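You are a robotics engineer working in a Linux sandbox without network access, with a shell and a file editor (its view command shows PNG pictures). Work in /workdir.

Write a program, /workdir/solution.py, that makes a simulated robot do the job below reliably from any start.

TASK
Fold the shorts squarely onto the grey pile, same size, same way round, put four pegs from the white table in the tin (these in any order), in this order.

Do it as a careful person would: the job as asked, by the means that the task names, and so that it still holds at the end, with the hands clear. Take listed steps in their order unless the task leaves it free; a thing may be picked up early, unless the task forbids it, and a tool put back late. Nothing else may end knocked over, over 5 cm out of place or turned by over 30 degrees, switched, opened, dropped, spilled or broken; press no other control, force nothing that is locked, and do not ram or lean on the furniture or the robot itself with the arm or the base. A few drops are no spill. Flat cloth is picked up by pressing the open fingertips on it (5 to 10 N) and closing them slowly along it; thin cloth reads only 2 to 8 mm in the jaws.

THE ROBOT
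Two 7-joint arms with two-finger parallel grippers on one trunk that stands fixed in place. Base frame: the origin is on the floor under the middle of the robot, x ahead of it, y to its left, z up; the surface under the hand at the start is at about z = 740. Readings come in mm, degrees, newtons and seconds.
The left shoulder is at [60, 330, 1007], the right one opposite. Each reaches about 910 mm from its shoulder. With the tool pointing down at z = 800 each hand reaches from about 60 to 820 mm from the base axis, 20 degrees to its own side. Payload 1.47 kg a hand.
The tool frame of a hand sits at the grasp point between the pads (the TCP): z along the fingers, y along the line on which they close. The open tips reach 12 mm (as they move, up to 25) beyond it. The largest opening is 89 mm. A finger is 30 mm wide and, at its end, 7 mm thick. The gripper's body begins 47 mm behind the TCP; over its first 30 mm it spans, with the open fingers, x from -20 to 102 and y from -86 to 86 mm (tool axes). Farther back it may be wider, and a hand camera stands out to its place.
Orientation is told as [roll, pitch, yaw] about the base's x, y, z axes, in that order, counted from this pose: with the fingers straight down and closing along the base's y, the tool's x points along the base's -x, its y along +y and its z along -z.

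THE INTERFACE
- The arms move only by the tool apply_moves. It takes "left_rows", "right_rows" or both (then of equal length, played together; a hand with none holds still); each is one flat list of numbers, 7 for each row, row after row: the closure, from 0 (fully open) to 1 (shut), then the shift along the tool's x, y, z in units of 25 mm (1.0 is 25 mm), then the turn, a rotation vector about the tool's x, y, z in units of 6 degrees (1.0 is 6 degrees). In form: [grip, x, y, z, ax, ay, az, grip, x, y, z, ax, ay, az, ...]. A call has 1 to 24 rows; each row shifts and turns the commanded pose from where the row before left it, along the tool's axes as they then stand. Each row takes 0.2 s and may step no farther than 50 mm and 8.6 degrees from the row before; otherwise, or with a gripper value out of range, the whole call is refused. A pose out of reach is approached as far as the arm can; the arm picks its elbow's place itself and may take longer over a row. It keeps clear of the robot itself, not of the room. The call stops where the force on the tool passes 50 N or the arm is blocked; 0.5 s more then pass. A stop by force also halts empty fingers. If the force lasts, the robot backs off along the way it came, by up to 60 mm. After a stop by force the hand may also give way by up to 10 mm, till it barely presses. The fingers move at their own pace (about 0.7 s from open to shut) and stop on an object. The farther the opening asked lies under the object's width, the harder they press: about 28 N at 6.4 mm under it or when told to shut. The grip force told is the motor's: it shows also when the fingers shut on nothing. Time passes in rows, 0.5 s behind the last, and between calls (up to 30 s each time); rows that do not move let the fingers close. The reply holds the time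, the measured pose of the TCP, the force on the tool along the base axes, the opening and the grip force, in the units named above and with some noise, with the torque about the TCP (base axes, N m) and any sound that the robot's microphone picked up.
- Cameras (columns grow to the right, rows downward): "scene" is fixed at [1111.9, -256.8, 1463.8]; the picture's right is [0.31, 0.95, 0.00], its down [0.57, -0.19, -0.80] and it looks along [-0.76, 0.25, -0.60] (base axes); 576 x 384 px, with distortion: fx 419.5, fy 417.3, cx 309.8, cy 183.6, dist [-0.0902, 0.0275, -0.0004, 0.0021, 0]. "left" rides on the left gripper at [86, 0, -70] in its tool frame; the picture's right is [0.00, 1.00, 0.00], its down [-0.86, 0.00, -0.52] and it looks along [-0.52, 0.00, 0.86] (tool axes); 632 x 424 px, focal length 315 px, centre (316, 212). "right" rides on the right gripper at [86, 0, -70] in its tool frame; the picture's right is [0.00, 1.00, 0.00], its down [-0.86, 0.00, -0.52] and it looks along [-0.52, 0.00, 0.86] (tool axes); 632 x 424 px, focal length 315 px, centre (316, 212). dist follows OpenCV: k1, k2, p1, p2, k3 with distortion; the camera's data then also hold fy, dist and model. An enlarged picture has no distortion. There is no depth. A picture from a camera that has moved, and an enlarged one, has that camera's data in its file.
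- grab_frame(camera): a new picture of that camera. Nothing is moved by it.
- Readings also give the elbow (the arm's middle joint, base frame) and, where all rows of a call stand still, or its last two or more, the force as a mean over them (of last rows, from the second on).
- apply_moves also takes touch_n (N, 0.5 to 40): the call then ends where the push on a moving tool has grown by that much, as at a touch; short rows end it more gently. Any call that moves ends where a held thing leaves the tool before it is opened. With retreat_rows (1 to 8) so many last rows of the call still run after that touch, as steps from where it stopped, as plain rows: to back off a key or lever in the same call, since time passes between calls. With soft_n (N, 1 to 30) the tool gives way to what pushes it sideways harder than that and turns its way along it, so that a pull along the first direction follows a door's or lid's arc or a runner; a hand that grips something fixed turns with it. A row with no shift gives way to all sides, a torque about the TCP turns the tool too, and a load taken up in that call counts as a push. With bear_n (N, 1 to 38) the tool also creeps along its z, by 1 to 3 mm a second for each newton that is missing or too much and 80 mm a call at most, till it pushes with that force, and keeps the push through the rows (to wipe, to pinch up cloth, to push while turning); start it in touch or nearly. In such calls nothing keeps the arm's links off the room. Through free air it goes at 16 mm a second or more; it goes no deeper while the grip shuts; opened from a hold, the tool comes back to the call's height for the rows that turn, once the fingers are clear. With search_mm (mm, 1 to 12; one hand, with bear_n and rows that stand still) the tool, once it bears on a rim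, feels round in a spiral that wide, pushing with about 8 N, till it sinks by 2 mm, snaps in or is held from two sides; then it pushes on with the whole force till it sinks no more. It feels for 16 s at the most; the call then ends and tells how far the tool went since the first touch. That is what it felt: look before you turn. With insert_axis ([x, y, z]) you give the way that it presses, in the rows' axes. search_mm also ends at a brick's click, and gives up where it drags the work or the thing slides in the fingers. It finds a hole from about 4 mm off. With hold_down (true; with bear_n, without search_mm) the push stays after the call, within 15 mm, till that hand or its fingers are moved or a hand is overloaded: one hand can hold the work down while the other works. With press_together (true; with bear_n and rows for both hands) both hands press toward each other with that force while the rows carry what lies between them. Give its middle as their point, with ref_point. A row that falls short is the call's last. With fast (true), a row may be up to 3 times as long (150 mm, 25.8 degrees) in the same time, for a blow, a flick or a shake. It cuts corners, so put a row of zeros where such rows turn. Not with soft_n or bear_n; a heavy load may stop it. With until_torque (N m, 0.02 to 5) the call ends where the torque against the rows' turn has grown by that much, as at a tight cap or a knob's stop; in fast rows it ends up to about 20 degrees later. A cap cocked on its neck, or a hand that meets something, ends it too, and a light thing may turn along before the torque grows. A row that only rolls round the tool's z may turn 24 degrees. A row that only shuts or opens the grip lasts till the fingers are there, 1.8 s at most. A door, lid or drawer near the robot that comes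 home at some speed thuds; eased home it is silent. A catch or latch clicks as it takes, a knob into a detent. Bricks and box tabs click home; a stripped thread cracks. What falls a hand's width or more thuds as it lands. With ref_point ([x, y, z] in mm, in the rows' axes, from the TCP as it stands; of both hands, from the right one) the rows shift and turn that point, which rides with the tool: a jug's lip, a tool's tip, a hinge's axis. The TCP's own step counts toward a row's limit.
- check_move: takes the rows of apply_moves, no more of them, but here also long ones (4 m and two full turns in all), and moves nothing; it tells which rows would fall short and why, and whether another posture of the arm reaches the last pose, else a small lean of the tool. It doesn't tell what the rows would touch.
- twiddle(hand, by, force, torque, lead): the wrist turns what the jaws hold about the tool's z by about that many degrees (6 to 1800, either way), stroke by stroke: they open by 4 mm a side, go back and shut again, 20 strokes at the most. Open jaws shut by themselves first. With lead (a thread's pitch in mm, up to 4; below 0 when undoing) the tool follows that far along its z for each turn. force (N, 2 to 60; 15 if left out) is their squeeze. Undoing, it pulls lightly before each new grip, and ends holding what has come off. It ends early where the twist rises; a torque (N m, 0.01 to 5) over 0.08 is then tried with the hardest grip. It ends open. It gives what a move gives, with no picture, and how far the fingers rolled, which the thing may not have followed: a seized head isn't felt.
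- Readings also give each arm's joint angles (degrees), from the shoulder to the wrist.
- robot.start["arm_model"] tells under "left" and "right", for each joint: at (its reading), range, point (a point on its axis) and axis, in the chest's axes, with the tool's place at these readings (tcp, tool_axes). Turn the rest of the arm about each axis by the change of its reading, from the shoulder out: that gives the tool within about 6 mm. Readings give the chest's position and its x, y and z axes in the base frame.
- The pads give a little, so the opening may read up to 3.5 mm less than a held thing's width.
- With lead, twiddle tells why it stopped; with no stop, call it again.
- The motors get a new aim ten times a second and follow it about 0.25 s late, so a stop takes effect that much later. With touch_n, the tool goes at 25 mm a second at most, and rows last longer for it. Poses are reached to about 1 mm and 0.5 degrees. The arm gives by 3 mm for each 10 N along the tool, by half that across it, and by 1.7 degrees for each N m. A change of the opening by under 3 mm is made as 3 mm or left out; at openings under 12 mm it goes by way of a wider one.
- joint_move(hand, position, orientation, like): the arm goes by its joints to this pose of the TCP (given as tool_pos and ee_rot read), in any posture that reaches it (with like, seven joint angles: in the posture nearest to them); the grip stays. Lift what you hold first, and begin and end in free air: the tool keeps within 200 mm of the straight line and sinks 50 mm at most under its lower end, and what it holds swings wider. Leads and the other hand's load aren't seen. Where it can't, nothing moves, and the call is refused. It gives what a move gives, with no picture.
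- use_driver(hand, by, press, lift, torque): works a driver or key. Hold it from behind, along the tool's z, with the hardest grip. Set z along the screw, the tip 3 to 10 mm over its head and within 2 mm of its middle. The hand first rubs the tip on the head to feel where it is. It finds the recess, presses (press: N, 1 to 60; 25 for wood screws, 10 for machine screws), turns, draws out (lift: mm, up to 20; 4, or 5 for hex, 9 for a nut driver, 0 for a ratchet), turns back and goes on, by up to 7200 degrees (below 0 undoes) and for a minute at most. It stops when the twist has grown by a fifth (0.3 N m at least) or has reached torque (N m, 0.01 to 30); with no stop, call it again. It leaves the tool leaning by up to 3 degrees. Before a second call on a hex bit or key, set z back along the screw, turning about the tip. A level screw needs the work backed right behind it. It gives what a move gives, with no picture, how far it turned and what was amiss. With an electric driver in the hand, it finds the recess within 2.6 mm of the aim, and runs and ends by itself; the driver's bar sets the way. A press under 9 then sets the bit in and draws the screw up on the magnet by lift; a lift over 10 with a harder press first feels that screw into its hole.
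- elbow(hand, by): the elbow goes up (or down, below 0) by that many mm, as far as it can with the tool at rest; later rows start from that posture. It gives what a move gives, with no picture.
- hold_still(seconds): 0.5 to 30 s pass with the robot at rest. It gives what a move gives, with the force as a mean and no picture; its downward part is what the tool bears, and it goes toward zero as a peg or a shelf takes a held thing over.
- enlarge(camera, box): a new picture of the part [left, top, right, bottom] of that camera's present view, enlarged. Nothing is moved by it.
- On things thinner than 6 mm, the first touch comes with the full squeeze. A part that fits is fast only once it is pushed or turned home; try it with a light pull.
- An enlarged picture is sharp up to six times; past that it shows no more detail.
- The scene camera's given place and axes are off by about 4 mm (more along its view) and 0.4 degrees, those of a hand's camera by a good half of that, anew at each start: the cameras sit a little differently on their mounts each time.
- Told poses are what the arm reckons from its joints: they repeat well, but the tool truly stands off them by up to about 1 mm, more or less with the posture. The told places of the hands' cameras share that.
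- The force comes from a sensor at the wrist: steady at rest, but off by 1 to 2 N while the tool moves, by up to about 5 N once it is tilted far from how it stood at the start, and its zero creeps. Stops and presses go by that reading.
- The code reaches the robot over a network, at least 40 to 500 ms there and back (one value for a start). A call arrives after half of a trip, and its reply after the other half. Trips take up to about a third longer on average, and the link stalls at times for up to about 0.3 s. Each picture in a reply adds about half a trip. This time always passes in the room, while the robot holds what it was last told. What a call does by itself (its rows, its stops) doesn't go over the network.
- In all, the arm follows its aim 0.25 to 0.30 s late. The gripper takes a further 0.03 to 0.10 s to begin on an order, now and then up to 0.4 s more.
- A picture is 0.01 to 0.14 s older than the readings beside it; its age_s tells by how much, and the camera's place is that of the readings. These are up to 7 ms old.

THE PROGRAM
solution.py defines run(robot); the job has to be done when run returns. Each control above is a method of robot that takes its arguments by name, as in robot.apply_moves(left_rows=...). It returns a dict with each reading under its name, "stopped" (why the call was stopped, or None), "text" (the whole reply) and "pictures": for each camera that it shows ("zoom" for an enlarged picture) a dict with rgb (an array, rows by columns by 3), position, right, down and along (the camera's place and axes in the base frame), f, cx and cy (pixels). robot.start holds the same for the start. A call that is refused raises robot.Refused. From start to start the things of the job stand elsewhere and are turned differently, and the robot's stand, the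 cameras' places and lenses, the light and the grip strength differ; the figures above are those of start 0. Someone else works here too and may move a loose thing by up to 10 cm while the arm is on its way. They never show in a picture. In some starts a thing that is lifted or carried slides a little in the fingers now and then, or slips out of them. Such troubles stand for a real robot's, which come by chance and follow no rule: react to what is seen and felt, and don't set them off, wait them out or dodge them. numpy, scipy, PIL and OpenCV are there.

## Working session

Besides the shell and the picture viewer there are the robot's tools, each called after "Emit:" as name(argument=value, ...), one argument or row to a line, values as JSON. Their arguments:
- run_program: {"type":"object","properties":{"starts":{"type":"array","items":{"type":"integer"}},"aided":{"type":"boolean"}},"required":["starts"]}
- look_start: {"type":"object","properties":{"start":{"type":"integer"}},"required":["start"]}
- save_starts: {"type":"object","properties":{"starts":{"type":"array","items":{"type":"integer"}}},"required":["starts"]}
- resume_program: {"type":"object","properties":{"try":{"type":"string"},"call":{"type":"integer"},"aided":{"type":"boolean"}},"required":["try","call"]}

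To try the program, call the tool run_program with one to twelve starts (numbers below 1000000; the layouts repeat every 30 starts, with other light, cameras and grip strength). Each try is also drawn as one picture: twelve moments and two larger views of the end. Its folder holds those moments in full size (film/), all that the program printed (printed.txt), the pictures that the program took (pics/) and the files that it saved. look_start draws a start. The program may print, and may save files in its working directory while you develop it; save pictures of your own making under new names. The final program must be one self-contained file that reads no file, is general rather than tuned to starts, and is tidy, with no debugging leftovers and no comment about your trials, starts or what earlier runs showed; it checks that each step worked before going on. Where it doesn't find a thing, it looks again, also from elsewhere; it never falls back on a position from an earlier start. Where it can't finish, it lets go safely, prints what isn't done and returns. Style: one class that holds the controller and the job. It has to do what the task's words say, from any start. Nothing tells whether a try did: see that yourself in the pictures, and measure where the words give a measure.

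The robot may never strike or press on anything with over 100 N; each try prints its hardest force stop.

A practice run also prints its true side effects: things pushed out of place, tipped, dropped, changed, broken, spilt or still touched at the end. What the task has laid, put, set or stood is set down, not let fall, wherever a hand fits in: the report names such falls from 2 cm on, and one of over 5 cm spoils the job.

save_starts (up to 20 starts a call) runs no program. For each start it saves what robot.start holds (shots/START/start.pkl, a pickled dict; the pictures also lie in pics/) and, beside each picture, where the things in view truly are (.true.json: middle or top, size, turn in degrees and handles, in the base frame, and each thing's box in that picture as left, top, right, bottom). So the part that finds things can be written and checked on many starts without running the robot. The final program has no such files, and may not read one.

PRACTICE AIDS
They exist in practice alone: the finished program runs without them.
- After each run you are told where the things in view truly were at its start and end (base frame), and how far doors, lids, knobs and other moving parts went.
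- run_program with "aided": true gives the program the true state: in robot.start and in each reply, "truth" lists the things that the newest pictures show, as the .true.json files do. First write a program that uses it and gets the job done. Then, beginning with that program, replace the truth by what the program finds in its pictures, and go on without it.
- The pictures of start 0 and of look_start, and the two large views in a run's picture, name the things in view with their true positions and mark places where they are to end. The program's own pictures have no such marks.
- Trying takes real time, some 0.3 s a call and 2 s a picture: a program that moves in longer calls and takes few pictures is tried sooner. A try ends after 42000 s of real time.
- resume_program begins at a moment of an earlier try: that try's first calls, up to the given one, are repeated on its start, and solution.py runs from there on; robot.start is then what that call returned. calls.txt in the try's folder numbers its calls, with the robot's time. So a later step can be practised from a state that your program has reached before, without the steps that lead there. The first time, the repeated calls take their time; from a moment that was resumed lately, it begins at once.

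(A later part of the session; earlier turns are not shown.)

```bash
cd /workdir; sed -n 470,590p src/sol.py; cat src/wrap.py; cat src/build.py; cat tmp/b.py; cat dev/show.py
```

```text
            self.survey()
        if self.touches_tin():
            raise RuntimeError('the shorts stay caught on the tin')

    # ---------------------------------------------------------------- first fold: left half onto right half

    def corner_grip(self, opening):
        """The right hand's grip on the left corner of the hem that keeps its wrist clear of the left arm."""
        yaw = self.shorts['yaw']
        joints = [SHOULDER['left'] - 267 * UP, SHOULDER['left'], np.array(self.state['left_elbow'], float),
                  self.tcp('left') - WRIST_BEHIND * self.axes('left')[:, 2]]
        left_arm = np.vstack([np.linspace(a, b, 20) for a, b in zip(joints, joints[1:])])
        choices = []
        for angle in range(45, 96, 10):
            inset = [np.interp(angle, [45, 75], [6, 0]), np.interp(angle, [45, 75], [-6, -22]), 0]
            middle = at_height(self.shorts['hem'][0], TABLE + 3) + turn('z', yaw) @ inset
            middle -= (opening / 2 - 10) * heading(yaw + angle + 90)
            for lean in range(least_lean('right', middle, yaw + angle), 62, 4):
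                tcp, axes = tip_pose(middle + 20 * UP, aim(yaw + angle, lean))
                room = np.linalg.norm(left_arm - (tcp - WRIST_BEHIND * axes[:, 2]), axis=1).min()
                choices.append((min(room, 190) - 0.3 * angle - 0.1 * lean - 2 * max(lean - 40, 0), angle, lean, middle))
        return max(choices, key=lambda choice: choice[0])[1:]

    def side_grip(self, opening):
        """The left hand's grip on the left edge, a little short of the waistband."""
        x, angle = self.shorts['length'] - 85, -20
        middle = place_in(self.shorts, x, self.edges(self.shorts, x)[1], TABLE + 3)
        middle -= (opening / 2 - 10) * heading(self.shorts['yaw'] + angle + 90)
        return angle, least_lean('left', middle, self.shorts['yaw'] + angle), middle

    def take_edge(self, grips, opening):
        """Pinches up the edge of the cloth with both hands, a little farther in with a hand that missed it."""
        empty = HANDS
        for attempt in range(3):
            axes = {hand: aim(self.shorts['yaw'] + grips[hand][0], grips[hand][1]) for hand in empty}
            places = {hand: (grips[hand][2] + 5 * attempt * axes[hand][:, 1], axes[hand]) for hand in empty}
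            self.go({hand: (*tip_pose(middle + 25 * UP, axes), opening) for hand, (middle, axes) in places.items()})
            self.pinch(places, opening, 7 + attempt, 8, True)
            empty = [hand for hand in empty if not 1.2 < self.gap(hand) < 15]
            if not empty:
                return
            self.go({hand: (None, None, opening) for hand in empty})
        raise RuntimeError('the edge of the shorts could not be pinched up')

    def fold_lengthwise(self):
        opening, yaw = 45.0, self.shorts['yaw']
        grips = {'left': self.side_grip(opening)}
        angle, lean, middle = grips['left']
        self.travel('left', *tip_pose(middle + 85 * UP, aim(yaw + angle, lean)), elbow_out=45)
        grips['right'] = angle, lean, middle = self.corner_grip(opening)
        self.travel('right', *tip_pose(middle + [30, -170, 70], aim(yaw + angle, max(lean, 25))), elbow_out=55)
        self.go({'right': (*tip_pose(middle + [15, -90, 35], aim(yaw + angle, max(lean, 25))), opening)})
        self.take_edge(grips, opening)
        short = {'left': self.V.get('kl', 30), 'right': self.V.get('kr', 18)}
        slack = self.V.get('slack', 14)
        held = {hand: to_frame(self.tip(hand), self.shorts['centre'], yaw) for hand in HANDS}

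        def flap(hand, phase):
            """Up to the fold line at phase 1, then straight down to the other side at phase 2."""
            (x, width), (angle, lean, _) = held[hand], grips[hand]
            if phase <= 1:
                arc = phase * math.pi / 2
                y, z = width * math.cos(arc), width * (math.sin(arc) + 1 - math.cos(arc)) / 2
            else:
                y, z = (1 - phase) * (width - short[hand]), (2 - phase) * width + (phase - 1) * 18
            if hand == 'left':
                lean, last_angle = lean * (1 - phase / 2), -10
            else:
                lean, last_angle = np.interp(phase, [0, 0.6, 1.1, 1.8], [lean, 45, 40, 0]), -angle
                x += slack * np.clip((phase - 0.5) / 1.2, 0, 1)
            spin = (last_angle - angle) * np.clip((phase - 0.8) / 1.1, 0, 1)
            axes = turn('z', yaw + angle) @ turn('y', -lean) @ aim(spin)
            return reachable(hand, place_in(self.shorts, x, y, TABLE + 2 + z), axes, far=635)

        phases = [*np.linspace(0, 1, 13)[1:], *np.linspace(1, 2, 15)[1:]]
        for part in (phases[:12], phases[12:20], phases[20:]):
            if not self.go(*[{hand: flap(hand, phase) for hand in HANDS} for phase in part], carrying=True):
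                raise RuntimeError('the first fold was interrupted')
        self.peek('left', 'right')
        away = {'left': 35 * heading(yaw - 90), 'right': 35 * heading(yaw - grips['right'][0] - 90)}
        self.go({hand: (None, None, 30.0) for hand in HANDS},
                *[{hand: self.shifted(hand, away[hand] + rise * UP) for hand in HANDS} for rise in (3, 70)], step=25)

    # ---------------------------------------------------------------- second fold: across, onto the pile

    def measure_for_pile(self):
        """Finds the half-folded shorts and the pile to their right; returns the shorts' box."""
        spots = {'left': place_in(self.shorts, 240, -150, 0), 'right': place_in(self.shorts, 270, -470, 0)}
        for height in (340, 380, 420):
            for hand in ('right', 'left'):
                self.travel(hand, *self.look_pose(hand, spots[hand], -90, height)[:2], elbow_out=20)
            self.go({hand: (None, None, OPEN) for hand in HANDS})
            views = [self.look(hand) for hand in HANDS]
            outline = self.cloth_outline(views, TABLE + 10)
            self.pile = self.find_pile(views[1:], spots['right'], self.shorts['yaw'], 130) or self.pile
            if outline is not None and self.pile:
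                return box_around(outline, square_yaw(outline, self.shorts['yaw']))
            rough = self.find_pile([self.look('scene')], spots['right'], self.shorts['yaw'], 300)
            spots['right'] = rough['centre'] if rough else spots['right'] + [40, -30, 0]
        raise RuntimeError('the grey pile was not found')

    def take_crease(self, half, drop, opening):
        """Pinches all layers with both hands, on the line that lies this far from the waistband."""
        x = half['size'][0] / 2 - drop
        straight = np.median([self.edges(half, x + further)[1] for further in (30, 60, 90, 120)])
        right = self.edges(half, x)[0] + 34
        across = {'left': max(straight - 25, right + 200), 'right': right}
        azimuth = half['yaw'] - 90
        spots = {hand: place_in(half, x, across[hand], TABLE + 6) for hand in HANDS}
        grips = {hand: (spots[hand], aim(azimuth, least_lean(hand, spots[hand], azimuth))) for hand in HANDS}
        for attempt in range(3):
            self.go({hand: (*tip_pose(spot + 45 * UP, axes), opening) for hand, (spot, axes) in grips.items()})
            if self.pinch(grips, opening, 9 + 2 * attempt, 10, False) and min(map(self.gap, HANDS)) > 6.5:
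                return straight - across['left']
            self.go({hand: (None, None, opening) for hand in HANDS})
        raise RuntimeError('the half-folded shorts could not be pinched up')

    def fold_onto_pile(self):
        half = self.measure_for_pile()
        opening = 78.0
        drop, pleat = self.pile['size'][0] - 2, opening / 2 - 5

# ======== development wrapper
import pickle, time, traceback
class Proxy:
    def __init__(s, r):
        s.r=r; s.start=r.start; s.Refused=r.Refused; s.f=open('log.txt','w'); s.n=0; s.tag=''
    def log(s,*a): print(*a,file=s.f,flush=True)
    def __getattr__(s,name):
        fn=getattr(s.r,name)
        def call(**kw):
            s.n+=1
            who='>'.join(f.name for f in traceback.extract_stack()[:-1] if 'solution' in f.filename and f.name not in ('run','go','look','swing','travel','<listcomp>','<dictcomp>','inner'))[-40:]
            try: l=fn(**kw)
            except s.Refused as e: s.log(f'[{s.n}] {who} REFUSED',e); raise
            if name=='grab_frame':
                pickle.dump((l['pictures'][kw['camera']],l.get('truth'),s.last.get(kw['camera']+'_finger_gap') if hasattr(s,'last') and isinstance(s.last,dict) else 89),open(f"{who.split('>')[-1]}_{kw['camera']}_{s.n}.pkl",'wb'))
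                s.log(f'[{s.n}] {who} pic',kw['camera'])
                for S in l.get('truth') or []:
                    if S['name']=='blue shorts': s.log('      T shorts',np.array(S['own_corners']).astype(int).tolist(),S['neck'],S['top_z'])
                    elif S['name'] in('tin','peg','folded grey shorts'): s.log('      T',S['name'][:6],S['centre'],S['yaw'],S['tilt'])
                return l
            if 'left_tool_pos' not in l: s.log(f'[{s.n}] {who} {name}',l['text'][:300]); return l
            s.last=l
            hs=[h for h in HANDS if h+'_rows' in kw or kw.get('hand')==h]
            def tip(h):
                R=Rotation.from_euler('xyz',l[h+'_ee_rot'],degrees=True).as_matrix()@TOOL_DOWN
                return np.round(np.array(l[h+'_tool_pos'])+tip_offset(R)).astype(int).tolist()
            s.log(f"[{s.n}] {who} {'JM ' if name=='joint_move' else ''}t={l['time']:.1f}",(l['stopped'] or '')[:90],*[f"| {h[0]} {tip(h)} f={np.round(l[h+'_ft_force']).astype(int).tolist()} gap={l[h+'_finger_gap']} q={np.round(l[h+'_joint angles']).astype(int).tolist()}".replace(', ',',') for h in hs],*[f'!! {k[:11]}: {str(v)[:120]}' for k,v in l.items() if 'reach' in k or 'sound' in k or 'heard' in k])
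            return l
        return call
    last=None
def brief(v):
    if isinstance(v,dict): return {k:brief(x) for k,x in v.items() if k not in('outline',)}
    if isinstance(v,(list,tuple)): return [brief(x) for x in v]
    if isinstance(v,np.ndarray): return np.round(v,1).tolist()
    return round(float(v),1) if isinstance(v,(float,np.floating)) else v
def traced(cls,names):
    for n in names:
        if not hasattr(cls,n): continue
        def mk(n,f):
            def inner(self,*a,**k):
                r=f(self,*a,**k); self.robot.log('   =',n,brief(r)); return r
            return inner
        setattr(cls,n,mk(n,getattr(cls,n)))
def run(robot):
    p=Proxy(robot); st,v=VAR.get(tuple(robot.start['left_tool_pos'][:2]),(None,{})); p.log('start',st,v)
    cls=type('D',(Dev if 'Dev' in globals() else Job,),{'V':v})
    traced(cls,['find_flat_shorts','find_tin','find_pile','corner_grip','side_grip','touches_tin','measure_for_pile','loose_pegs','misfit','pick_peg','set_down','take_crease'])
    cls(p).run()
import pickle,sys,os
def build(variants={},extra=None):
    V={}
    for s,v in variants.items():
        d=pickle.load(open(f'/workdir/shots/{s}/start.pkl','rb')); V[tuple(d['left_tool_pos'][:2])]=(s,v)
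    src=open('/workdir/src/sol.py').read()+(open('/workdir/src/'+extra).read() if extra else '')+open('/workdir/src/wrap.py').read()+'VAR='+repr(V)+'\n'
    compile(src,'solution.py','exec'); open('/workdir/solution.py','w').write(src)
if __name__=='__main__': build()
import sys; sys.path.insert(0,'/workdir/src')
from build import build
V={0:dict(roll=45,lift=40,slack=14),4:dict(roll=50,lift=30,slack=8),5:dict(roll=35,lift=40,slack=20),13:dict(roll=45,lift=60,slack=14),
20:dict(roll=55,lift=40,slack=20),8:dict(roll=45,lift=40,pg=14.,slack=4),9:dict(roll=45,lift=40,pg=80.,slack=14),29:dict(roll=40,lift=50,px=40,slack=10),
2:dict(slack=14),16:dict(slack=20),24:dict(slack=24),28:dict(slack=10)}
for v in V.values(): v['pegs']=False
build(V); print(list(V))
import sys,glob,os,pickle,re; sys.path.insert(0,'/workdir/dev')
from vis import *
# usage: show.py run_prefix names... ; name 'o:x' = ortho; 'x#k' = k-th match of x*.pkl (default last)
pre=sys.argv[1]; names=[a for a in sys.argv[2:] if '=' not in a]; opt=dict(a.split('=') for a in sys.argv[2:] if '=' in a)
H=int(opt.get('h',300)); Wd=int(H*float(opt.get('asp',1.5)))
box=[float(v) for v in opt.get('box','200,850,-600,375').split(',')]
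dirs=sorted(glob.glob(f'/workdir/runs/{pre}*'),key=lambda d:int(d.split('start')[-1].split('_')[0]))
if 'only' in opt: dirs=[d for d in dirs if d.split('start')[-1] in opt['only'].split(',')]
rows=[]
for d in dirs:
    row=[]
    for n in names:
        o=n.startswith('o:'); nm=n.split(':')[-1]; k=-1
        if '#' in nm: nm,k=nm.split('#'); k=int(k)
        fs=sorted(glob.glob(f"{d}/{nm}*.pkl"),key=lambda f:int((re.findall(r'_(\d+)\.pkl',f) or [0])[0]))
        im=np.zeros((H,Wd,3),np.uint8)
        if fs and -len(fs)<=k<len(fs):
            p=pickle.load(open(fs[k],'rb'))[0]
            if o:
                b=list(box)
                if 'rel' in opt:
                    _,xh,yc=np.loadtxt('/workdir/tmp/lay.txt')[int(d.split('start')[-1])%30]; b=[b[0]+xh,b[1]+xh,b[2]+yc,b[3]+yc]
                res=max((b[1]-b[0])/H,(b[3]-b[2])/Wd)
                a=ortho(p,*b,float(opt.get('z',750)),res)[:H,:Wd]; im[:a.shape[0],:a.shape[1]]=a
            else: im=cv2.resize(cv2.cvtColor(p['rgb'],cv2.COLOR_RGB2BGR),(Wd,H),interpolation=cv2.INTER_AREA)
        cv2.putText(im,d.split('start')[-1]+' '+n,(30,H-8),0,0.5,(0,255,0),1)
        row.append(im)
    rows.append(row)
if 'cols' in opt:
    c=int(opt['cols']); al=[i for r in rows for i in r]
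    while len(al)%c: al.append(al[0]*0)
    rows=[al[i:i+c] for i in range(0,len(al),c)]
cv2.imwrite('/workdir/tmp/a.png',np.vstack([np.hstack(r) for r in rows]))
```

```bash
cd /workdir; python dev/show.py 012 'o:measure_for_pile_left' rel=1 box=-40,530,-360,60 h=400 asp=0.74 z=752 cols=6; cp tmp/a.png tmp/a1.png; python dev/show.py 012 'o:misfit' rel=1 box=70,500,-690,-260 h=400 asp=1 z=778 cols=4; cp tmp/a.png tmp/a2.png; cat runs/012_start29/log.txt | cut -c1-330 | head -70
```

```text
start 29 {'roll': 40, 'lift': 50, 'px': 40, 'slack': 10, 'pegs': False}
[1] survey JM t=6.2  | r [573,-165,1073] f=[0,0,0] gap=88.8 q=[48,24,-30,68,-9,98,108]
[2] survey JM t=12.1  | l [572,305,1073] f=[0,0,0] gap=88.8 q=[23,10,-12,85,-20,90,102]
[3] survey pic left
      T shorts [[326, 388, 744], [325, -248, 745], [805, -129, 746], [804, 265, 750]] [805.0, 70.0, 742.0] 757.0
      T peg [373.0, -439.0, 748.0] -69.0 0
      T peg [455.0, 430.0, 748.0] 82.0 0
      T peg [424.0, -278.0, 748.0] 162.0 0
      T peg [408.0, 423.0, 748.0] 89.0 0
      T tin [560.0, 427.0, 763.0] -90.0 0
      T folded [634.0, -388.0, 764.0] -88.0 0
      T folded [640.0, -382.0, 748.0] -90.0 0
[4] survey pic right
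      T shorts [[326, 388, 744], [325, -248, 745], [805, -129, 746], [804, 265, 750]] [805.0, 70.0, 742.0] 757.0
      T peg [373.0, -439.0, 748.0] -69.0 0
      T peg [455.0, 430.0, 748.0] 82.0 0
      T peg [424.0, -278.0, 748.0] 162.0 0
      T peg [408.0, 423.0, 748.0] 89.0 0
      T tin [560.0, 427.0, 763.0] -90.0 0
      T folded [634.0, -388.0, 764.0] -88.0 0
      T folded [640.0, -382.0, 748.0] -90.0 0
   = find_flat_shorts {'centre': [323.5, 69.5], 'yaw': -0.3, 'hem': [[323.0, 383.0], [324.0, -244.0]], 'length': 479.5, 'width': 627.0, 'whole': np.True_}
   = find_tin {'centre': [555.5, 423.5], 'size': [119.0, 119.0], 'yaw': -90.0, 'whole': True}
   = touches_tin True
[5] free_shorts>draw_tin_off>locate_tin JM t=16.9  | l [520,423,923] f=[0,0,0] gap=88.8 q=[-29,-12,17,139,15,31,-24]
[6] free_shorts>draw_tin_off>locate_tin pic left
      T shorts [[326, 388, 744], [325, -248, 745], [805, -129, 746], [804, 265, 750]] [805.0, 70.0, 742.0] 757.0
      T peg [373.0, -439.0, 748.0] -69.0 0
      T peg [455.0, 430.0, 748.0] 82.0 0
      T peg [424.0, -278.0, 748.0] 162.0 0
      T peg [408.0, 423.0, 748.0] 89.0 0
      T tin [560.0, 427.0, 763.0] -90.0 0
      T folded [634.0, -388.0, 764.0] -88.0 0
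      T folded [640.0, -382.0, 748.0] -90.0 0
   = find_tin {'centre': [558.5, 428.5], 'size': [121.0, 117.0], 'yaw': -90.0, 'whole': True}
[7] free_shorts>draw_tin_off JM t=21.0  | r [536,114,815] f=[0,0,-1] gap=88.8 q=[-14,51,57,109,-46,18,-11]
[8] free_shorts>draw_tin_off t=22.7  | l [529,370,794] f=[0,0,0] gap=24.0 q=[-25,14,21,128,-8,40,0] | r [535,113,767] f=[0,0,0] gap=44.8 q=[-9,54,50,108,-50,13,-10]
[9] free_shorts>draw_tin_off t=24.9  | l [529,368,762] f=[0,0,0] gap=24.0 q=[-24,18,19,128,-10,35,3] | r [536,113,746] f=[0,0,0] gap=44.8 q=[-7,55,47,107,-51,10,-8]
[10] free_shorts>draw_tin_off t=26.4  | l [529,368,762] f=[0,0,0] gap=2.8 q=[-24,18,19,128,-10,35,3]
[11] free_shorts>draw_tin_off t=28.1  | r [542,126,742] f=[-2,-3,17] gap=46.8 q=[-4,57,46,104,-51,10,-8]
[12] free_shorts>draw_tin_off t=29.8 stopped in row 2 (left hand): the held thing left the tool; the commanded pose is now the  | l [528,366,812] f=[0,0,0] gap=0.0 q=[-25,12,21,127,-6,42,0]
[13] free_shorts>draw_tin_off t=31.9  | l [529,361,808] f=[0,0,0] gap=0.0 q=[-1,21,16,120,-50,64,48]
[14] free_shorts>draw_tin_off t=35.3  | l [529,422,808] f=[0,0,0] gap=0.0 q=[-5,19,12,123,-54,59,44]
[15] free_shorts>draw_tin_off t=37.5  | l [524,394,768] f=[0,0,0] gap=0.0 q=[-24,17,16,128,-8,36,-2]
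[16] free_shorts>draw_tin_off t=39.2  | l [526,395,759] f=[0,0,0] gap=0.0 q=[-24,18,16,128,-9,35,-2]
[17] free_shorts>draw_tin_off t=40.5  | l [526,395,759] f=[0,0,0] gap=24.0 q=[-24,18,16,128,-9,34,-2]
[18] free_shorts>draw_tin_off t=42.0 stopped in row 2 (right hand): the held thing left the tool; the commanded pose is now the | l [526,394,849] f=[0,0,0] gap=24.0 q=[-25,7,18,125,-3,48,-6] | r [543,134,808] f=[0,0,0] gap=44.0 q=[-8,52,54,104,-45,18,-11]
[19] free_shorts>draw_tin_off t=43.3  | l [526,395,849] f=[0,0,0] gap=24.0 q=[-25,7,18,125,-3,48,-6] | r [546,136,822] f=[0,0,0] gap=44.0 q=[-9,51,55,104,-45,18,-11]
[20] free_shorts>survey JM t=47.0  | r [572,-164,1072] f=[0,0,0] gap=44.0 q=[47,23,-28,69,-10,98,109]
[21] free_shorts>survey JM t=50.2  | l [573,306,1073] f=[0,0,0] gap=24.0 q=[18,10,-6,85,-20,90,103]
[22] free_shorts>survey pic left
      T shorts [[325, 372, 743], [331, -230, 744], [793, -104, 745], [795, 272, 749]] [791.0, 92.0, 742.0] 767.0
      T peg [373.0, -439.0, 748.0] -69.0 0
      T peg [455.0, 430.0, 748.0] 82.0 0
      T peg [424.0, -278.0, 748.0] 162.0 0
      T peg [408.0, 423.0, 748.0] 89.0 0
      T tin [559.0, 425.0, 763.0] -90.0 0
      T folded [634.0, -388.0, 764.0] -88.0 0
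      T folded [640.0, -382.0, 748.0] -90.0 0
[23] free_shorts>survey pic right
      T shorts [[325, 372, 743], [331, -230, 744], [793, -104, 745], [795, 272, 749]] [791.0, 92.0, 742.0] 767.0
      T peg [373.0, -439.0, 748.0] -69.0 0
      T peg [455.0, 430.0, 748.0] 82.0 0
      T peg [424.0, -278.0, 748.0] 162.0 0
      T peg [408.0, 423.0, 748.0] 89.0 0
      T tin [559.0, 425.0, 763.0] -90.0 0
      T folded [634.0, -388.0, 764.0] -88.0 0
      T folded [640.0, -382.0, 748.0] -90.0 0
   = find_flat_shorts {'centre': [326.5, 70.5], 'yaw': 1.6, 'hem': [[324.0, 367.0], [329.0, -226.0]], 'length': 465.7, 'width': 593.0, 'whole': np.True_}
   = find_tin {'centre': [555.0, 421.5], 'size': [119.0, 118.0], 'yaw': -90.0, 'whole': True}
```

View /workdir/tmp/a1.png

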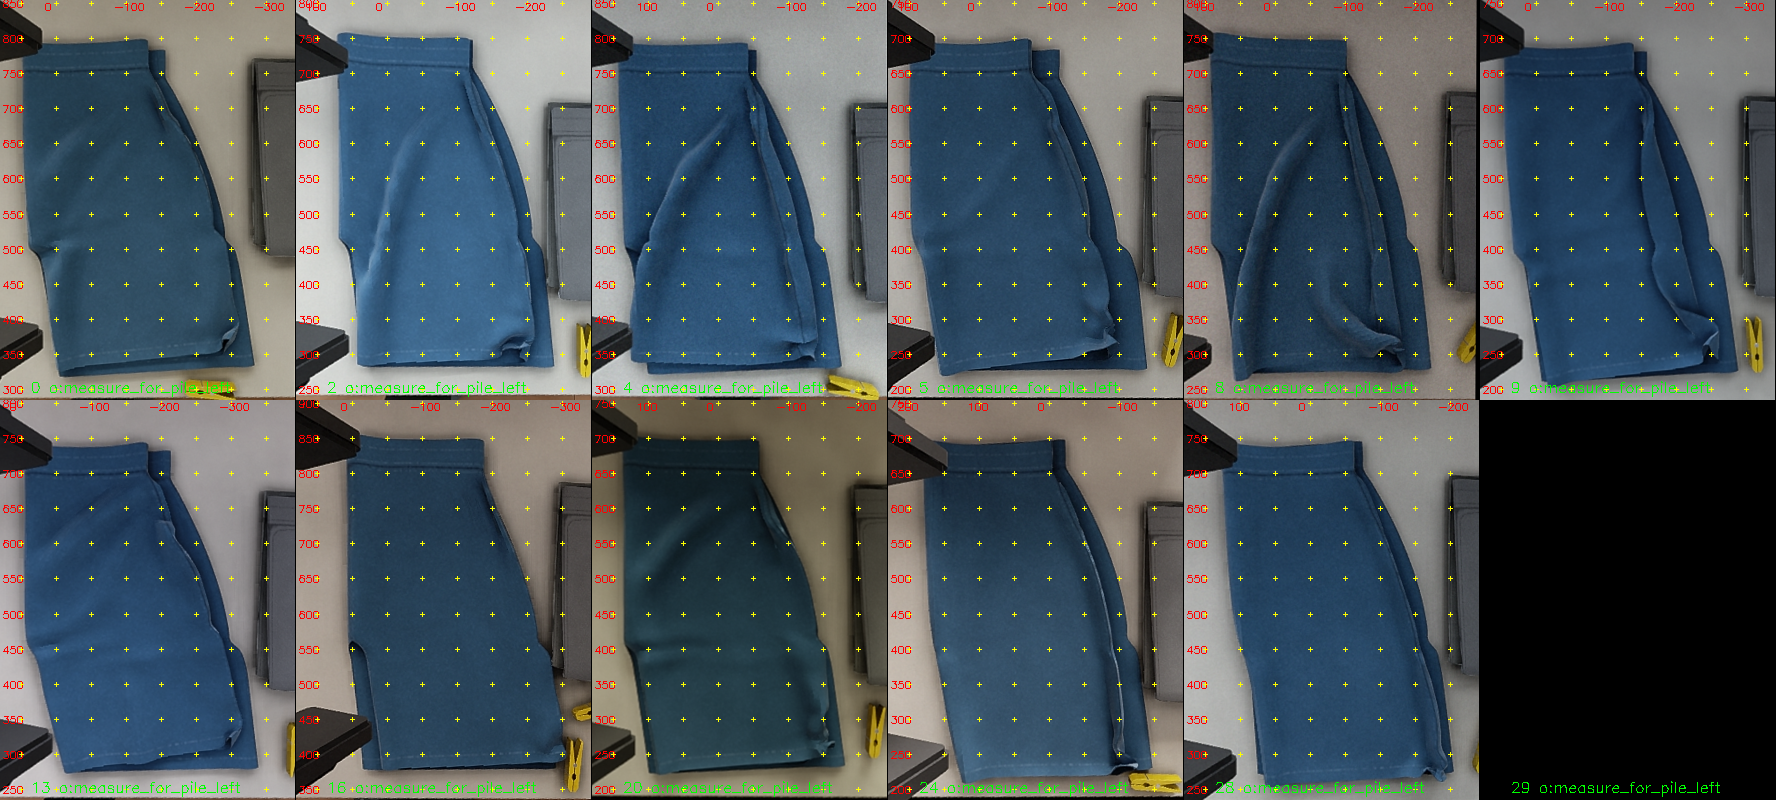

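View /workdir/tmp/a2.png

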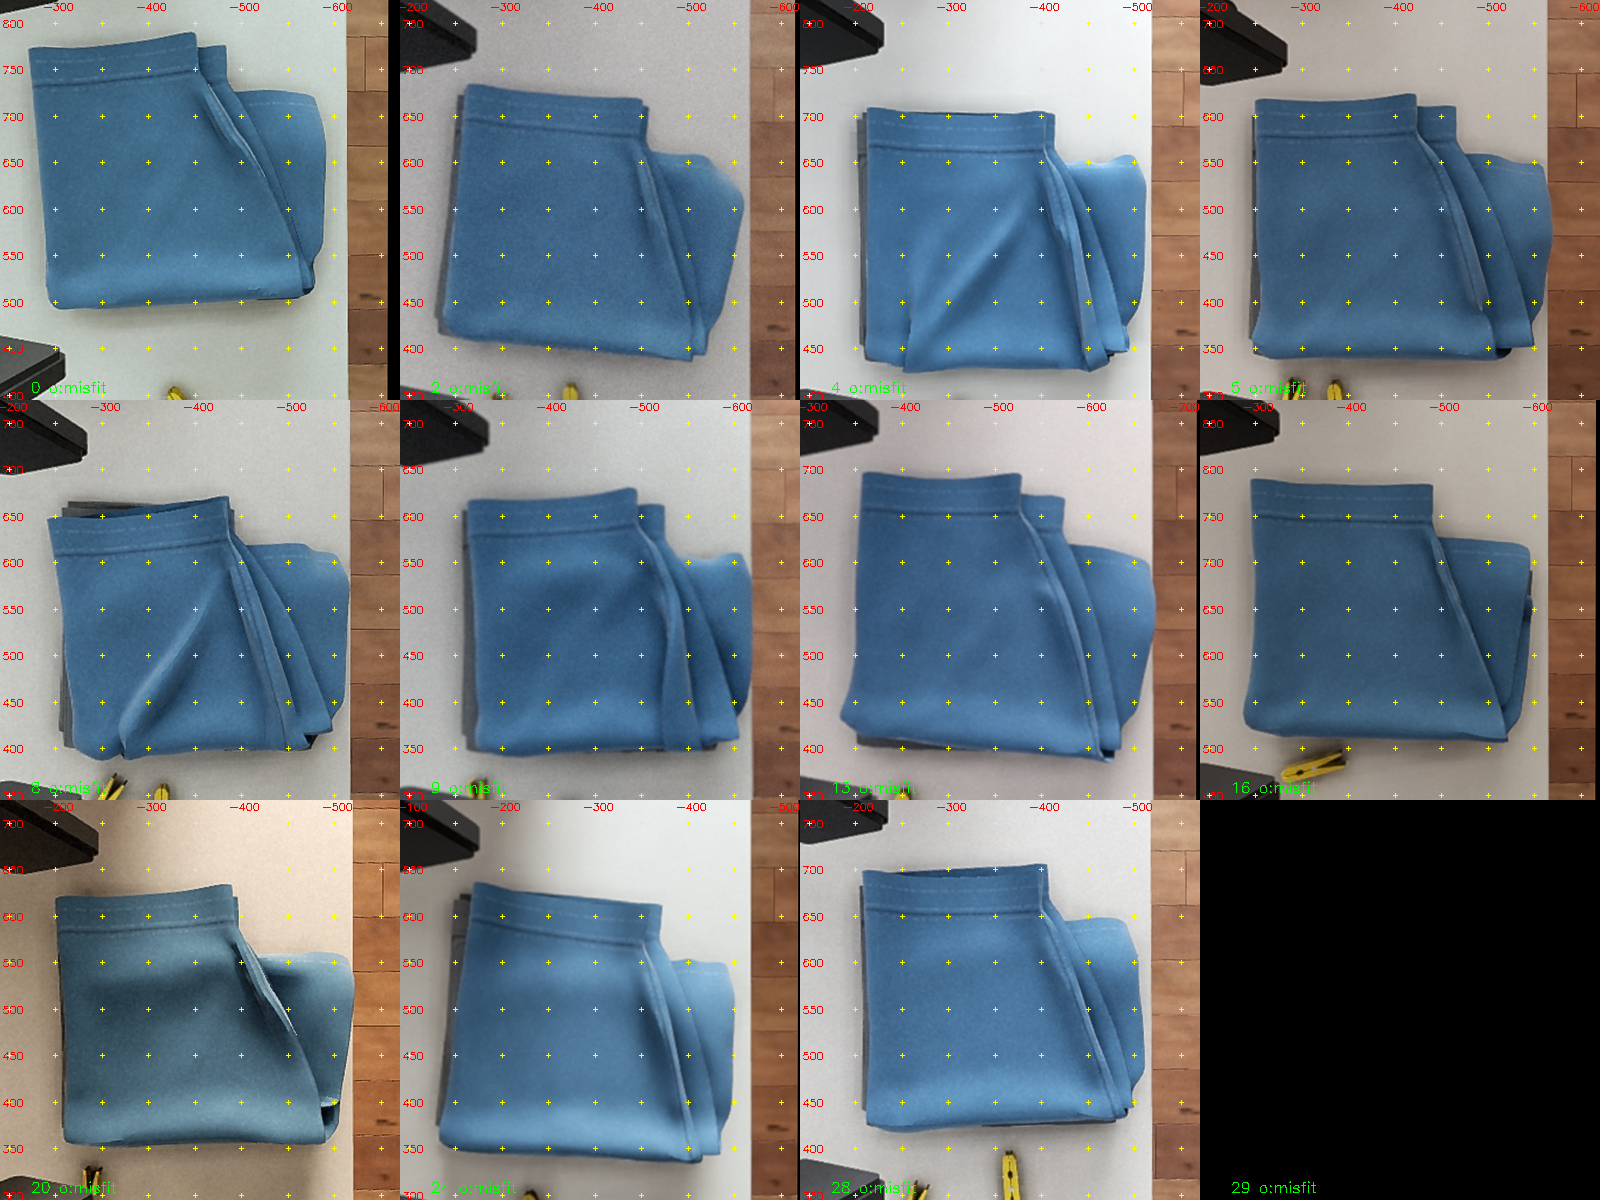

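```bash
cd /workdir; grep -v "T peg\|T folded" runs/012_start29/log.txt | cut -c1-330 | sed -n 40,90p; echo; grep -v "T peg\|T folded" runs/012_start0/log.txt | cut -c1-300 | sed -n 12,90p
```

```text
   = find_tin {'centre': [555.0, 421.5], 'size': [119.0, 118.0], 'yaw': -90.0, 'whole': True}
   = touches_tin True
[24] free_shorts>draw_tin_off>locate_tin JM t=55.1  | l [520,421,922] f=[0,1,0] gap=24.0 q=[-30,-12,17,140,16,31,-25]
[25] free_shorts>draw_tin_off>locate_tin pic left
      T shorts [[325, 372, 743], [331, -230, 744], [793, -104, 745], [795, 272, 749]] [791.0, 92.0, 742.0] 767.0
      T tin [559.0, 425.0, 763.0] -90.0 0
   = find_tin {'centre': [558.0, 426.5], 'size': [121.0, 118.0], 'yaw': -90.0, 'whole': True}
[26] free_shorts>draw_tin_off JM t=59.3  | r [545,121,816] f=[0,0,0] gap=44.0 q=[-12,52,57,105,-43,20,-16]
[27] free_shorts>draw_tin_off t=61.0  | l [528,369,794] f=[1,0,0] gap=24.0 q=[-26,14,22,128,-8,39,2] | r [546,122,766] f=[0,0,0] gap=44.0 q=[-8,56,51,104,-45,15,-16]
[28] free_shorts>draw_tin_off t=63.2  | l [527,367,762] f=[0,0,-1] gap=24.0 q=[-25,18,20,128,-11,35,4] | r [545,121,746] f=[0,0,0] gap=44.0 q=[-6,57,48,104,-46,13,-15]
[29] free_shorts>draw_tin_off t=64.5  | l [527,367,762] f=[0,0,0] gap=2.8 q=[-25,18,20,128,-11,35,3]
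[30] free_shorts>draw_tin_off t=66.2  | r [552,134,741] f=[-1,-5,16] gap=45.6 q=[-3,59,46,101,-47,12,-15]
[31] free_shorts>draw_tin_off t=68.3  | l [528,364,812] f=[0,0,-1] gap=2.8 q=[-26,11,22,127,-7,42,1]
[32] free_shorts>draw_tin_off t=71.0  | l [527,360,807] f=[0,0,-1] gap=2.8 q=[-1,21,17,120,-51,65,48]
[33] free_shorts>draw_tin_off t=74.3  | l [528,419,807] f=[0,0,-1] gap=2.8 q=[-6,19,13,123,-54,59,44]
[34] free_shorts>draw_tin_off t=76.5  | l [526,395,769] f=[0,0,-1] gap=2.8 q=[-29,17,21,128,-10,36,-1]
[35] free_shorts>draw_tin_off t=78.4 stopped in row 4 (left hand): the force on the tool changed by as much as was asked; the c | l [526,394,762] f=[0,0,0] gap=2.8 q=[-28,18,20,128,-11,35,-1]
[36] free_shorts>draw_tin_off t=79.7  | l [526,394,762] f=[0,0,0] gap=24.0 q=[-28,18,20,128,-10,35,-1]
[37] free_shorts>draw_tin_off t=81.1 stopped in row 2 (right hand): the held thing left the tool; the commanded pose is now the | l [525,394,852] f=[0,0,0] gap=24.0 q=[-30,7,22,125,-3,49,-6] | r [550,144,807] f=[0,0,0] gap=44.0 q=[-6,54,54,101,-41,20,-16]
[38] free_shorts>draw_tin_off t=82.4  | l [525,394,852] f=[0,0,0] gap=24.0 q=[-30,7,22,125,-3,49,-6] | r [553,147,822] f=[0,0,0] gap=44.0 q=[-7,52,54,101,-41,20,-16]
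[39] free_shorts>survey JM t=86.2  | r [572,-164,1073] f=[0,0,0] gap=44.0 q=[47,23,-28,69,-10,98,109]
[40] free_shorts>survey JM t=89.4  | l [573,305,1073] f=[0,0,0] gap=24.0 q=[17,10,-5,85,-20,90,103]
[41] free_shorts>survey pic left
      T shorts [[343, 390, 742], [329, -208, 744], [781, -78, 745], [788, 289, 749]] [778.0, 111.0, 742.0] 781.0
      T tin [558.0, 452.0, 762.0] -90.0 0
[42] free_shorts>survey pic right
      T shorts [[343, 390, 742], [329, -208, 744], [781, -78, 745], [788, 289, 749]] [778.0, 111.0, 742.0] 781.0
      T tin [558.0, 452.0, 762.0] -90.0 0
   = find_flat_shorts {'centre': [335.5, 90.0], 'yaw': 1.9, 'hem': [[342.0, 384.0], [329.0, -204.0]], 'length': 447.8, 'width': 588.1, 'whole': np.False_}
   = find_tin {'centre': [553.5, 449.5], 'size': [119.0, 117.0], 'yaw': 0.0, 'whole': True}
[43] free_shorts>survey pic scene
      T shorts [[343, 390, 742], [329, -208, 744], [781, -78, 745], [788, 289, 749]] [778.0, 111.0, 742.0] 781.0
      T tin [558.0, 452.0, 762.0] -90.0 0
[44] free_shorts>survey JM t=92.5  | r [555,-144,1073] f=[0,0,0] gap=44.0 q=[50,22,-27,70,-11,99,112]
[45] free_shorts>survey JM t=93.9  | l [554,327,1073] f=[0,0,0] gap=24.0 q=[16,5,-6,91,-21,88,102]
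[46] free_shorts>survey pic left
      T shorts [[343, 390, 742], [329, -208, 744], [781, -78, 745], [788, 289, 749]] [778.0, 111.0, 742.0] 781.0
      T tin [558.0, 452.0, 762.0] -90.0 0
[47] free_shorts>survey pic right
      T shorts [[343, 390, 742], [329, -208, 744], [781, -78, 745], [788, 289, 749]] [778.0, 111.0, 742.0] 781.0
      T tin [558.0, 452.0, 762.0] -90.0 0
   = find_flat_shorts {'centre': [336.5, 90.0], 'yaw': 2.0, 'hem': [[343.0, 385.0], [330.0, -205.0]], 'length': 446.3, 'width': 590.1, 'whole': np.True_}
   = find_tin {'centre': [553.5, 449.5], 'size': [119.0, 119.0], 'yaw': -90.0, 'whole': True}
   = touches_tin True
[48] free_shorts>draw_tin_off>locate_tin JM t=98.9  | l [518,450,923] f=[0,0,0] gap=24.0 q=[-37,-11,21,138,19,32,-30]
[49] free_shorts>draw_tin_off>locate_tin pic left
      T shorts [[343, 390, 742], [329, -208, 744], [781, -78, 745], [788, 289, 749]] [778.0, 111.0, 742.0] 781.0
      T tin [558.0, 452.0, 762.0] -90.0 0
   = find_tin {'centre': [556.5, 454.0], 'size': [120.0, 117.0], 'yaw': -90.0, 'whole': True}
[50] free_shorts>draw_tin_off JM t=103.2  | r [542,142,817] f=[0,0,0] gap=44.0 q=[-7,51,54,103,-40,20,-17]
[51] free_shorts>draw_tin_off t=105.1  | l [527,394,794] f=[0,0,0] gap=24.0 q=[-32,14,25,127,-9,40,-1] | r [541,142,765] f=[0,0,0] gap=44.0 q=[-4,56,48,102,-42,14,-16]

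   = touches_tin True
[5] free_shorts>draw_tin_off>locate_tin JM t=16.5  | l [524,374,923] f=[0,0,-1] gap=88.8 q=[-17,-12,12,141,9,30,-12]
[6] free_shorts>draw_tin_off>locate_tin pic left
      T shorts [[325, 338, 745], [325, -298, 745], [805, -179, 746], [804, 215, 750]] [805.0, 20.0, 742.0] 757.0
      T tin [560.0, 377.0, 763.0] -90.0 0
   = find_tin {'centre': [558.0, 376.5], 'size': [121.0, 118.0], 'yaw': -90.0, 'whole': True}
[7] free_shorts>draw_tin_off JM t=20.2  | r [507,64,816] f=[0,0,0] gap=88.8 q=[-29,54,68,119,-63,21,-1]
[8] free_shorts>draw_tin_off t=22.6  | l [527,317,794] f=[0,0,0] gap=23.6 q=[-14,13,16,128,-6,40,5] | r [507,64,766] f=[0,0,0] gap=45.1 q=[-24,56,59,117,-69,15,2]
[9] free_shorts>draw_tin_off t=24.9  | l [528,318,762] f=[0,0,0] gap=23.6 q=[-13,17,15,129,-8,35,7] | r [506,64,746] f=[0,0,0] gap=45.1 q=[-21,57,55,116,-71,13,4]
[10] free_shorts>draw_tin_off t=27.1  | l [529,318,762] f=[0,0,0] gap=2.9 q=[-13,18,15,128,-8,35,7]
[11] free_shorts>draw_tin_off t=29.3  | r [513,76,741] f=[0,-4,16] gap=46.4 q=[-18,58,53,114,-72,12,5]
[12] free_shorts>draw_tin_off t=31.3  | l [528,313,802] f=[0,0,-1] gap=2.9 q=[-14,12,16,128,-5,41,6]
[13] free_shorts>draw_tin_off t=33.4  | l [528,309,796] f=[0,0,-1] gap=2.9 q=[14,27,9,114,-49,70,53]
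[14] free_shorts>draw_tin_off t=36.6  | l [528,369,796] f=[0,0,-1] gap=2.9 q=[9,24,6,119,-52,65,50]
[15] free_shorts>draw_tin_off t=38.8  | l [530,344,769] f=[0,0,-1] gap=2.9 q=[-14,17,12,128,-6,36,2]
[16] free_shorts>draw_tin_off t=40.6 stopped in row 4 (left hand): the force on the tool changed by as much as was asked; the c | l [529,345,762] f=[0,0,0] gap=2.9 q=[-14,18,12,128,-6,35,3]
[17] free_shorts>draw_tin_off t=41.8  | l [529,345,762] f=[0,0,0] gap=24.0 q=[-14,17,12,128,-6,35,3]
[18] free_shorts>draw_tin_off t=43.1 stopped in row 2 (right hand): the held thing left the tool; the commanded pose is now the | l [530,346,852] f=[0,0,0] gap=24.0 q=[-15,7,13,125,-2,49,0] | r [512,84,808] f=[0,0,0] gap=44.4 q=[-24,54,64,115,-61,20,-2]
[19] free_shorts>draw_tin_off t=44.3  | l [529,345,852] f=[0,0,0] gap=24.0 q=[-15,7,13,125,-2,49,0] | r [513,89,823] f=[0,0,0] gap=44.4 q=[-24,53,66,115,-60,20,-2]
[20] free_shorts>survey JM t=47.7  | r [562,-216,1073] f=[0,0,0] gap=44.4 q=[29,14,-8,79,-18,95,111]
[21] free_shorts>survey JM t=50.8  | l [563,254,1073] f=[0,0,0] gap=24.0 q=[27,11,-10,83,-19,92,107]
[22] free_shorts>survey pic left
      T shorts [[339, 343, 742], [331, -285, 744], [787, -155, 745], [791, 226, 750]] [788.0, 40.0, 742.0] 766.0
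      T tin [561.0, 404.0, 762.0] -90.0 0
[23] free_shorts>survey pic right
      T shorts [[339, 343, 742], [331, -285, 744], [787, -155, 745], [791, 226, 750]] [788.0, 40.0, 742.0] 766.0
      T tin [561.0, 404.0, 762.0] -90.0 0
   = find_flat_shorts {'centre': [338.0, 28.0], 'yaw': 1.2, 'hem': [[341.0, 338.0], [335.0, -282.0]], 'length': 453.1, 'width': 620.0, 'whole': np.True_}
   = find_tin {'centre': [560.5, 402.5], 'size': [117.0, 117.0], 'yaw': 0.0, 'whole': True}
   = touches_tin False
   = side_grip [-20, 0, [697.2, 250.4, 743.0]]
[24] fold_lengthwise JM t=55.0  | l [697,251,828] f=[0,0,0] gap=24.0 q=[-10,42,24,78,-18,63,-2]
   = corner_grip [55, 34, [355.6, 319.8, 743.0]]
[25] fold_lengthwise JM t=57.7  | r [385,150,813] f=[0,0,0] gap=44.4 q=[-2,33,54,123,-88,17,66]
[26] fold_lengthwise t=59.7  | r [371,229,779] f=[0,0,0] gap=44.4 q=[14,46,50,109,-92,25,70]
[27] fold_lengthwise>take_edge t=61.7  | l [698,251,769] f=[0,0,0] gap=44.9 q=[-9,47,22,80,-20,57,-1] | r [356,319,768] f=[0,0,0] gap=44.4 q=[27,58,49,91,-89,33,65]
[28] fold_lengthwise>take_edge>pinch t=63.5  | l [697,251,746] f=[0,0,0] gap=44.9 q=[-9,49,22,81,-20,53,0] | r [356,321,747] f=[0,0,0] gap=44.4 q=[29,60,47,90,-91,32,67]
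[29] fold_lengthwise>take_edge>pinch t=65.1  | l [697,251,740] f=[-2,0,6] gap=45.6 q=[-9,50,22,81,-20,52,-1] | r [359,326,742] f=[0,-1,6] gap=44.9 q=[30,61,47,88,-91,32,67]
[30] fold_lengthwise>take_edge>pinch t=67.8  | l [694,235,743] f=[0,2,8] gap=6.5 q=[-7,49,21,82,-20,52,1] | r [374,318,743] f=[-2,0,8] gap=5.2 q=[28,61,47,88,-90,31,65]
[31] fold_lengthwise t=71.7  | l [690,35,932] f=[-1,0,-1] gap=4.0 q=[15,50,23,48,-18,80,15] | r [379,25,1017] f=[0,0,0] gap=4.3 q=[-76,44,126,143,-56,33,50]
[32] fold_lengthwise t=75.3  | l [690,-60,834] f=[0,0,-1] gap=4.0 q=[23,60,20,47,-19,65,27] | r [393,-124,872] f=[0,0,0] gap=3.1 q=[-88,37,116,148,-40,44,79]
[33] fold_lengthwise t=78.7  | l [690,-132,754] f=[0,0,0] gap=4.3 q=[28,69,18,48,-21,46,35] | r [400,-241,757] f=[0,0,1] gap=3.1 q=[-77,15,87,152,-31,31,92]
[34] fold_lengthwise>peek pic left
      T shorts [[399, -231, 749], [331, -285, 745], [788, -157, 745], [793, -133, 771]] [789.0, 39.0, 744.0] 788.0
[35] fold_lengthwise>peek pic right
      T shorts [[399, -231, 749], [331, -285, 745], [788, -157, 745], [793, -133, 771]] [789.0, 39.0, 744.0] 788.0
[36] fold_lengthwise t=82.0  | l [691,-167,823] f=[0,0,0] gap=30.4 q=[31,67,17,42,-20,50,36] | r [371,-263,828] f=[0,0,0] gap=30.0 q=[-110,35,121,154,-39,52,96]
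[37] fold_onto_pile>measure_for_pile JM t=85.3  | r [618,-401,1073] f=[0,0,0] gap=30.0 q=[-2,17,5,76,-24,88,94]
[38] fold_onto_pile>measure_for_pile JM t=88.1  | l [581,-81,1073] f=[0,0,0] gap=30.4 q=[20,32,21,58,6,78,-54]
[39] fold_onto_pile>measure_for_pile t=89.7  | l [581,-81,1072] f=[0,0,0] gap=88.8 q=[20,32,21,58,6,78,-54] | r [618,-401,1073] f=[0,0,0] gap=88.8 q=[-2,17,5,76,-24,88,94]
[40] fold_onto_pile>measure_for_pile pic left
      T shorts [[380, -244, 769], [331, -285, 744], [788, -157, 744], [796, -131, 757]] [790.0, 39.0, 742.0] 769.0
[41] fold_onto_pile>measure_for_pile pic right
      T shorts [[380, -244, 769], [331, -285, 744], [788, -157, 744], [796, -131, 757]] [790.0, 39.0, 742.0] 769.0
   = find_pile {'centre': [633.8, -440.2], 'yaw': 1.9, 'size': [272.0, 310.0], 'score': 0.7}
   = measure_for_pile {'centre': [562.2, -114.0], 'yaw': 3.2, 'size': [477.5, 315.3]}
[42] fold_onto_pile>take_crease t=94.0  | l [523,15,792] f=[0,0,0] gap=77.5 q=[22,28,14,106,-8,47,-47] | r [535,-210,791] f=[0,0,0] gap=78.0 q=[2,17,12,123,-6,41,105]
[43] fold_onto_pile>take_crease>pinch t=95.5  | l [524,15,749] f=[0,0,0] gap=77.5 q=[23,33,13,106,-10,42,-46] | r [536,-209,750] f=[0,0,0] gap=78.0 q=[3,22,11,124,-7,34,106]
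[44] fold_onto_pile>take_crease>pinch t=97.1  | l [524,15,737] f=[0,-1,3] gap=78.0 q=[23,34,12,106,-11,40,-46] | r [537,-209,738] f=[0,0,0] gap=78.0 q=[4,24,10,124,-8,33,106]
[45] fold_onto_pile>take_crease>pinch t=101.0  | l [527,13,745] f=[0,-2,9] gap=7.9 q=[23,34,12,106,-11,41,-45] | r [539,-209,745] f=[0,0,8] gap=9.6 q=[4,23,11,124,-7,34,106]
   = take_crease 25.0
[46] fold_onto_pile t=104.0  | l [528,15,1045] f=[0,-1,-1] gap=7.6 q=[21,19,16,76,-5,86,-50] | r [538,-209,1048] f=[1,1,-1] gap=9.2 q=[3,3,12,96,-1,81,102]
[47] fold_onto_pile t=107.2  | l [658,-281,1033] f=[1,-4,-1] gap=7.6 q=[39,53,15,46,-11,36,-31] | r [692,-496,1065] f=[0,4,-1] gap=9.2 q=[-13,32,0,56,-7,83,68]
[48] fold_onto_pile pic left
      T shorts [[664, -551, 935], [705, -586, 878], [708, -474, 826], [721, -444, 825]] [715.0, -297.0, 817.0] 1095.0
[49] fold_onto_pile pic right
      T shorts [[669, -550, 933], [715, -584, 879], [721, -472, 828], [733, -442, 827]] [724.0, -294.0, 820.0] 1095.0
   = find_pile {'centre': [628.8, -437.2], 'yaw': 2.8, 'size': [272.0, 310.0], 'score': 0.6}
[50] fold_onto_pile t=111.1  | l [717,-216,1012] f=[1,-2,-1] gap=7.6 q=[31,53,16,48,-4,34,-24] | r [804,-404,1101] f=[-1,2,-2] gap=8.8 q=[1,35,-2,55,-23,62,67]
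[51] fold_onto_pile t=115.1  | l [533,-308,790] f=[1,0,0] gap=7.2 q=[49,66,12,47,-14,47,-28] | r [542,-545,794] f=[1,1,0] gap=8.4 q=[-25,22,1,114,0,44,63]
[52] fold_onto_pile t=117.5  | l [467,-311,868] f=[0,0,0] gap=32.4 q=[51,49,12,64,-14,47,-22] | r [477,-548,874] f=[0,0,0] gap=31.6 q=[-27,5,-1,123,0,52,59]
[53] misfit t=120.5  | l [486,131,958] f=[0,0,0] gap=88.3 q=[23,-1,2,115,0,66,-20] | r [630,-401,1081] f=[0,0,0] gap=88.8 q=[-5,21,9,70,-25,91,94]
[54] misfit pic right
      T shorts [[657, -568, 773], [720, -588, 752], [775, -485, 775], [784, -451, 790]] [767.0, -286.0, 775.0] 803.0
      T tin [561.0, 404.0, 762.0] -90.0 0
   = misfit [-7.0, -2.5, 22.9, 2.3]
```

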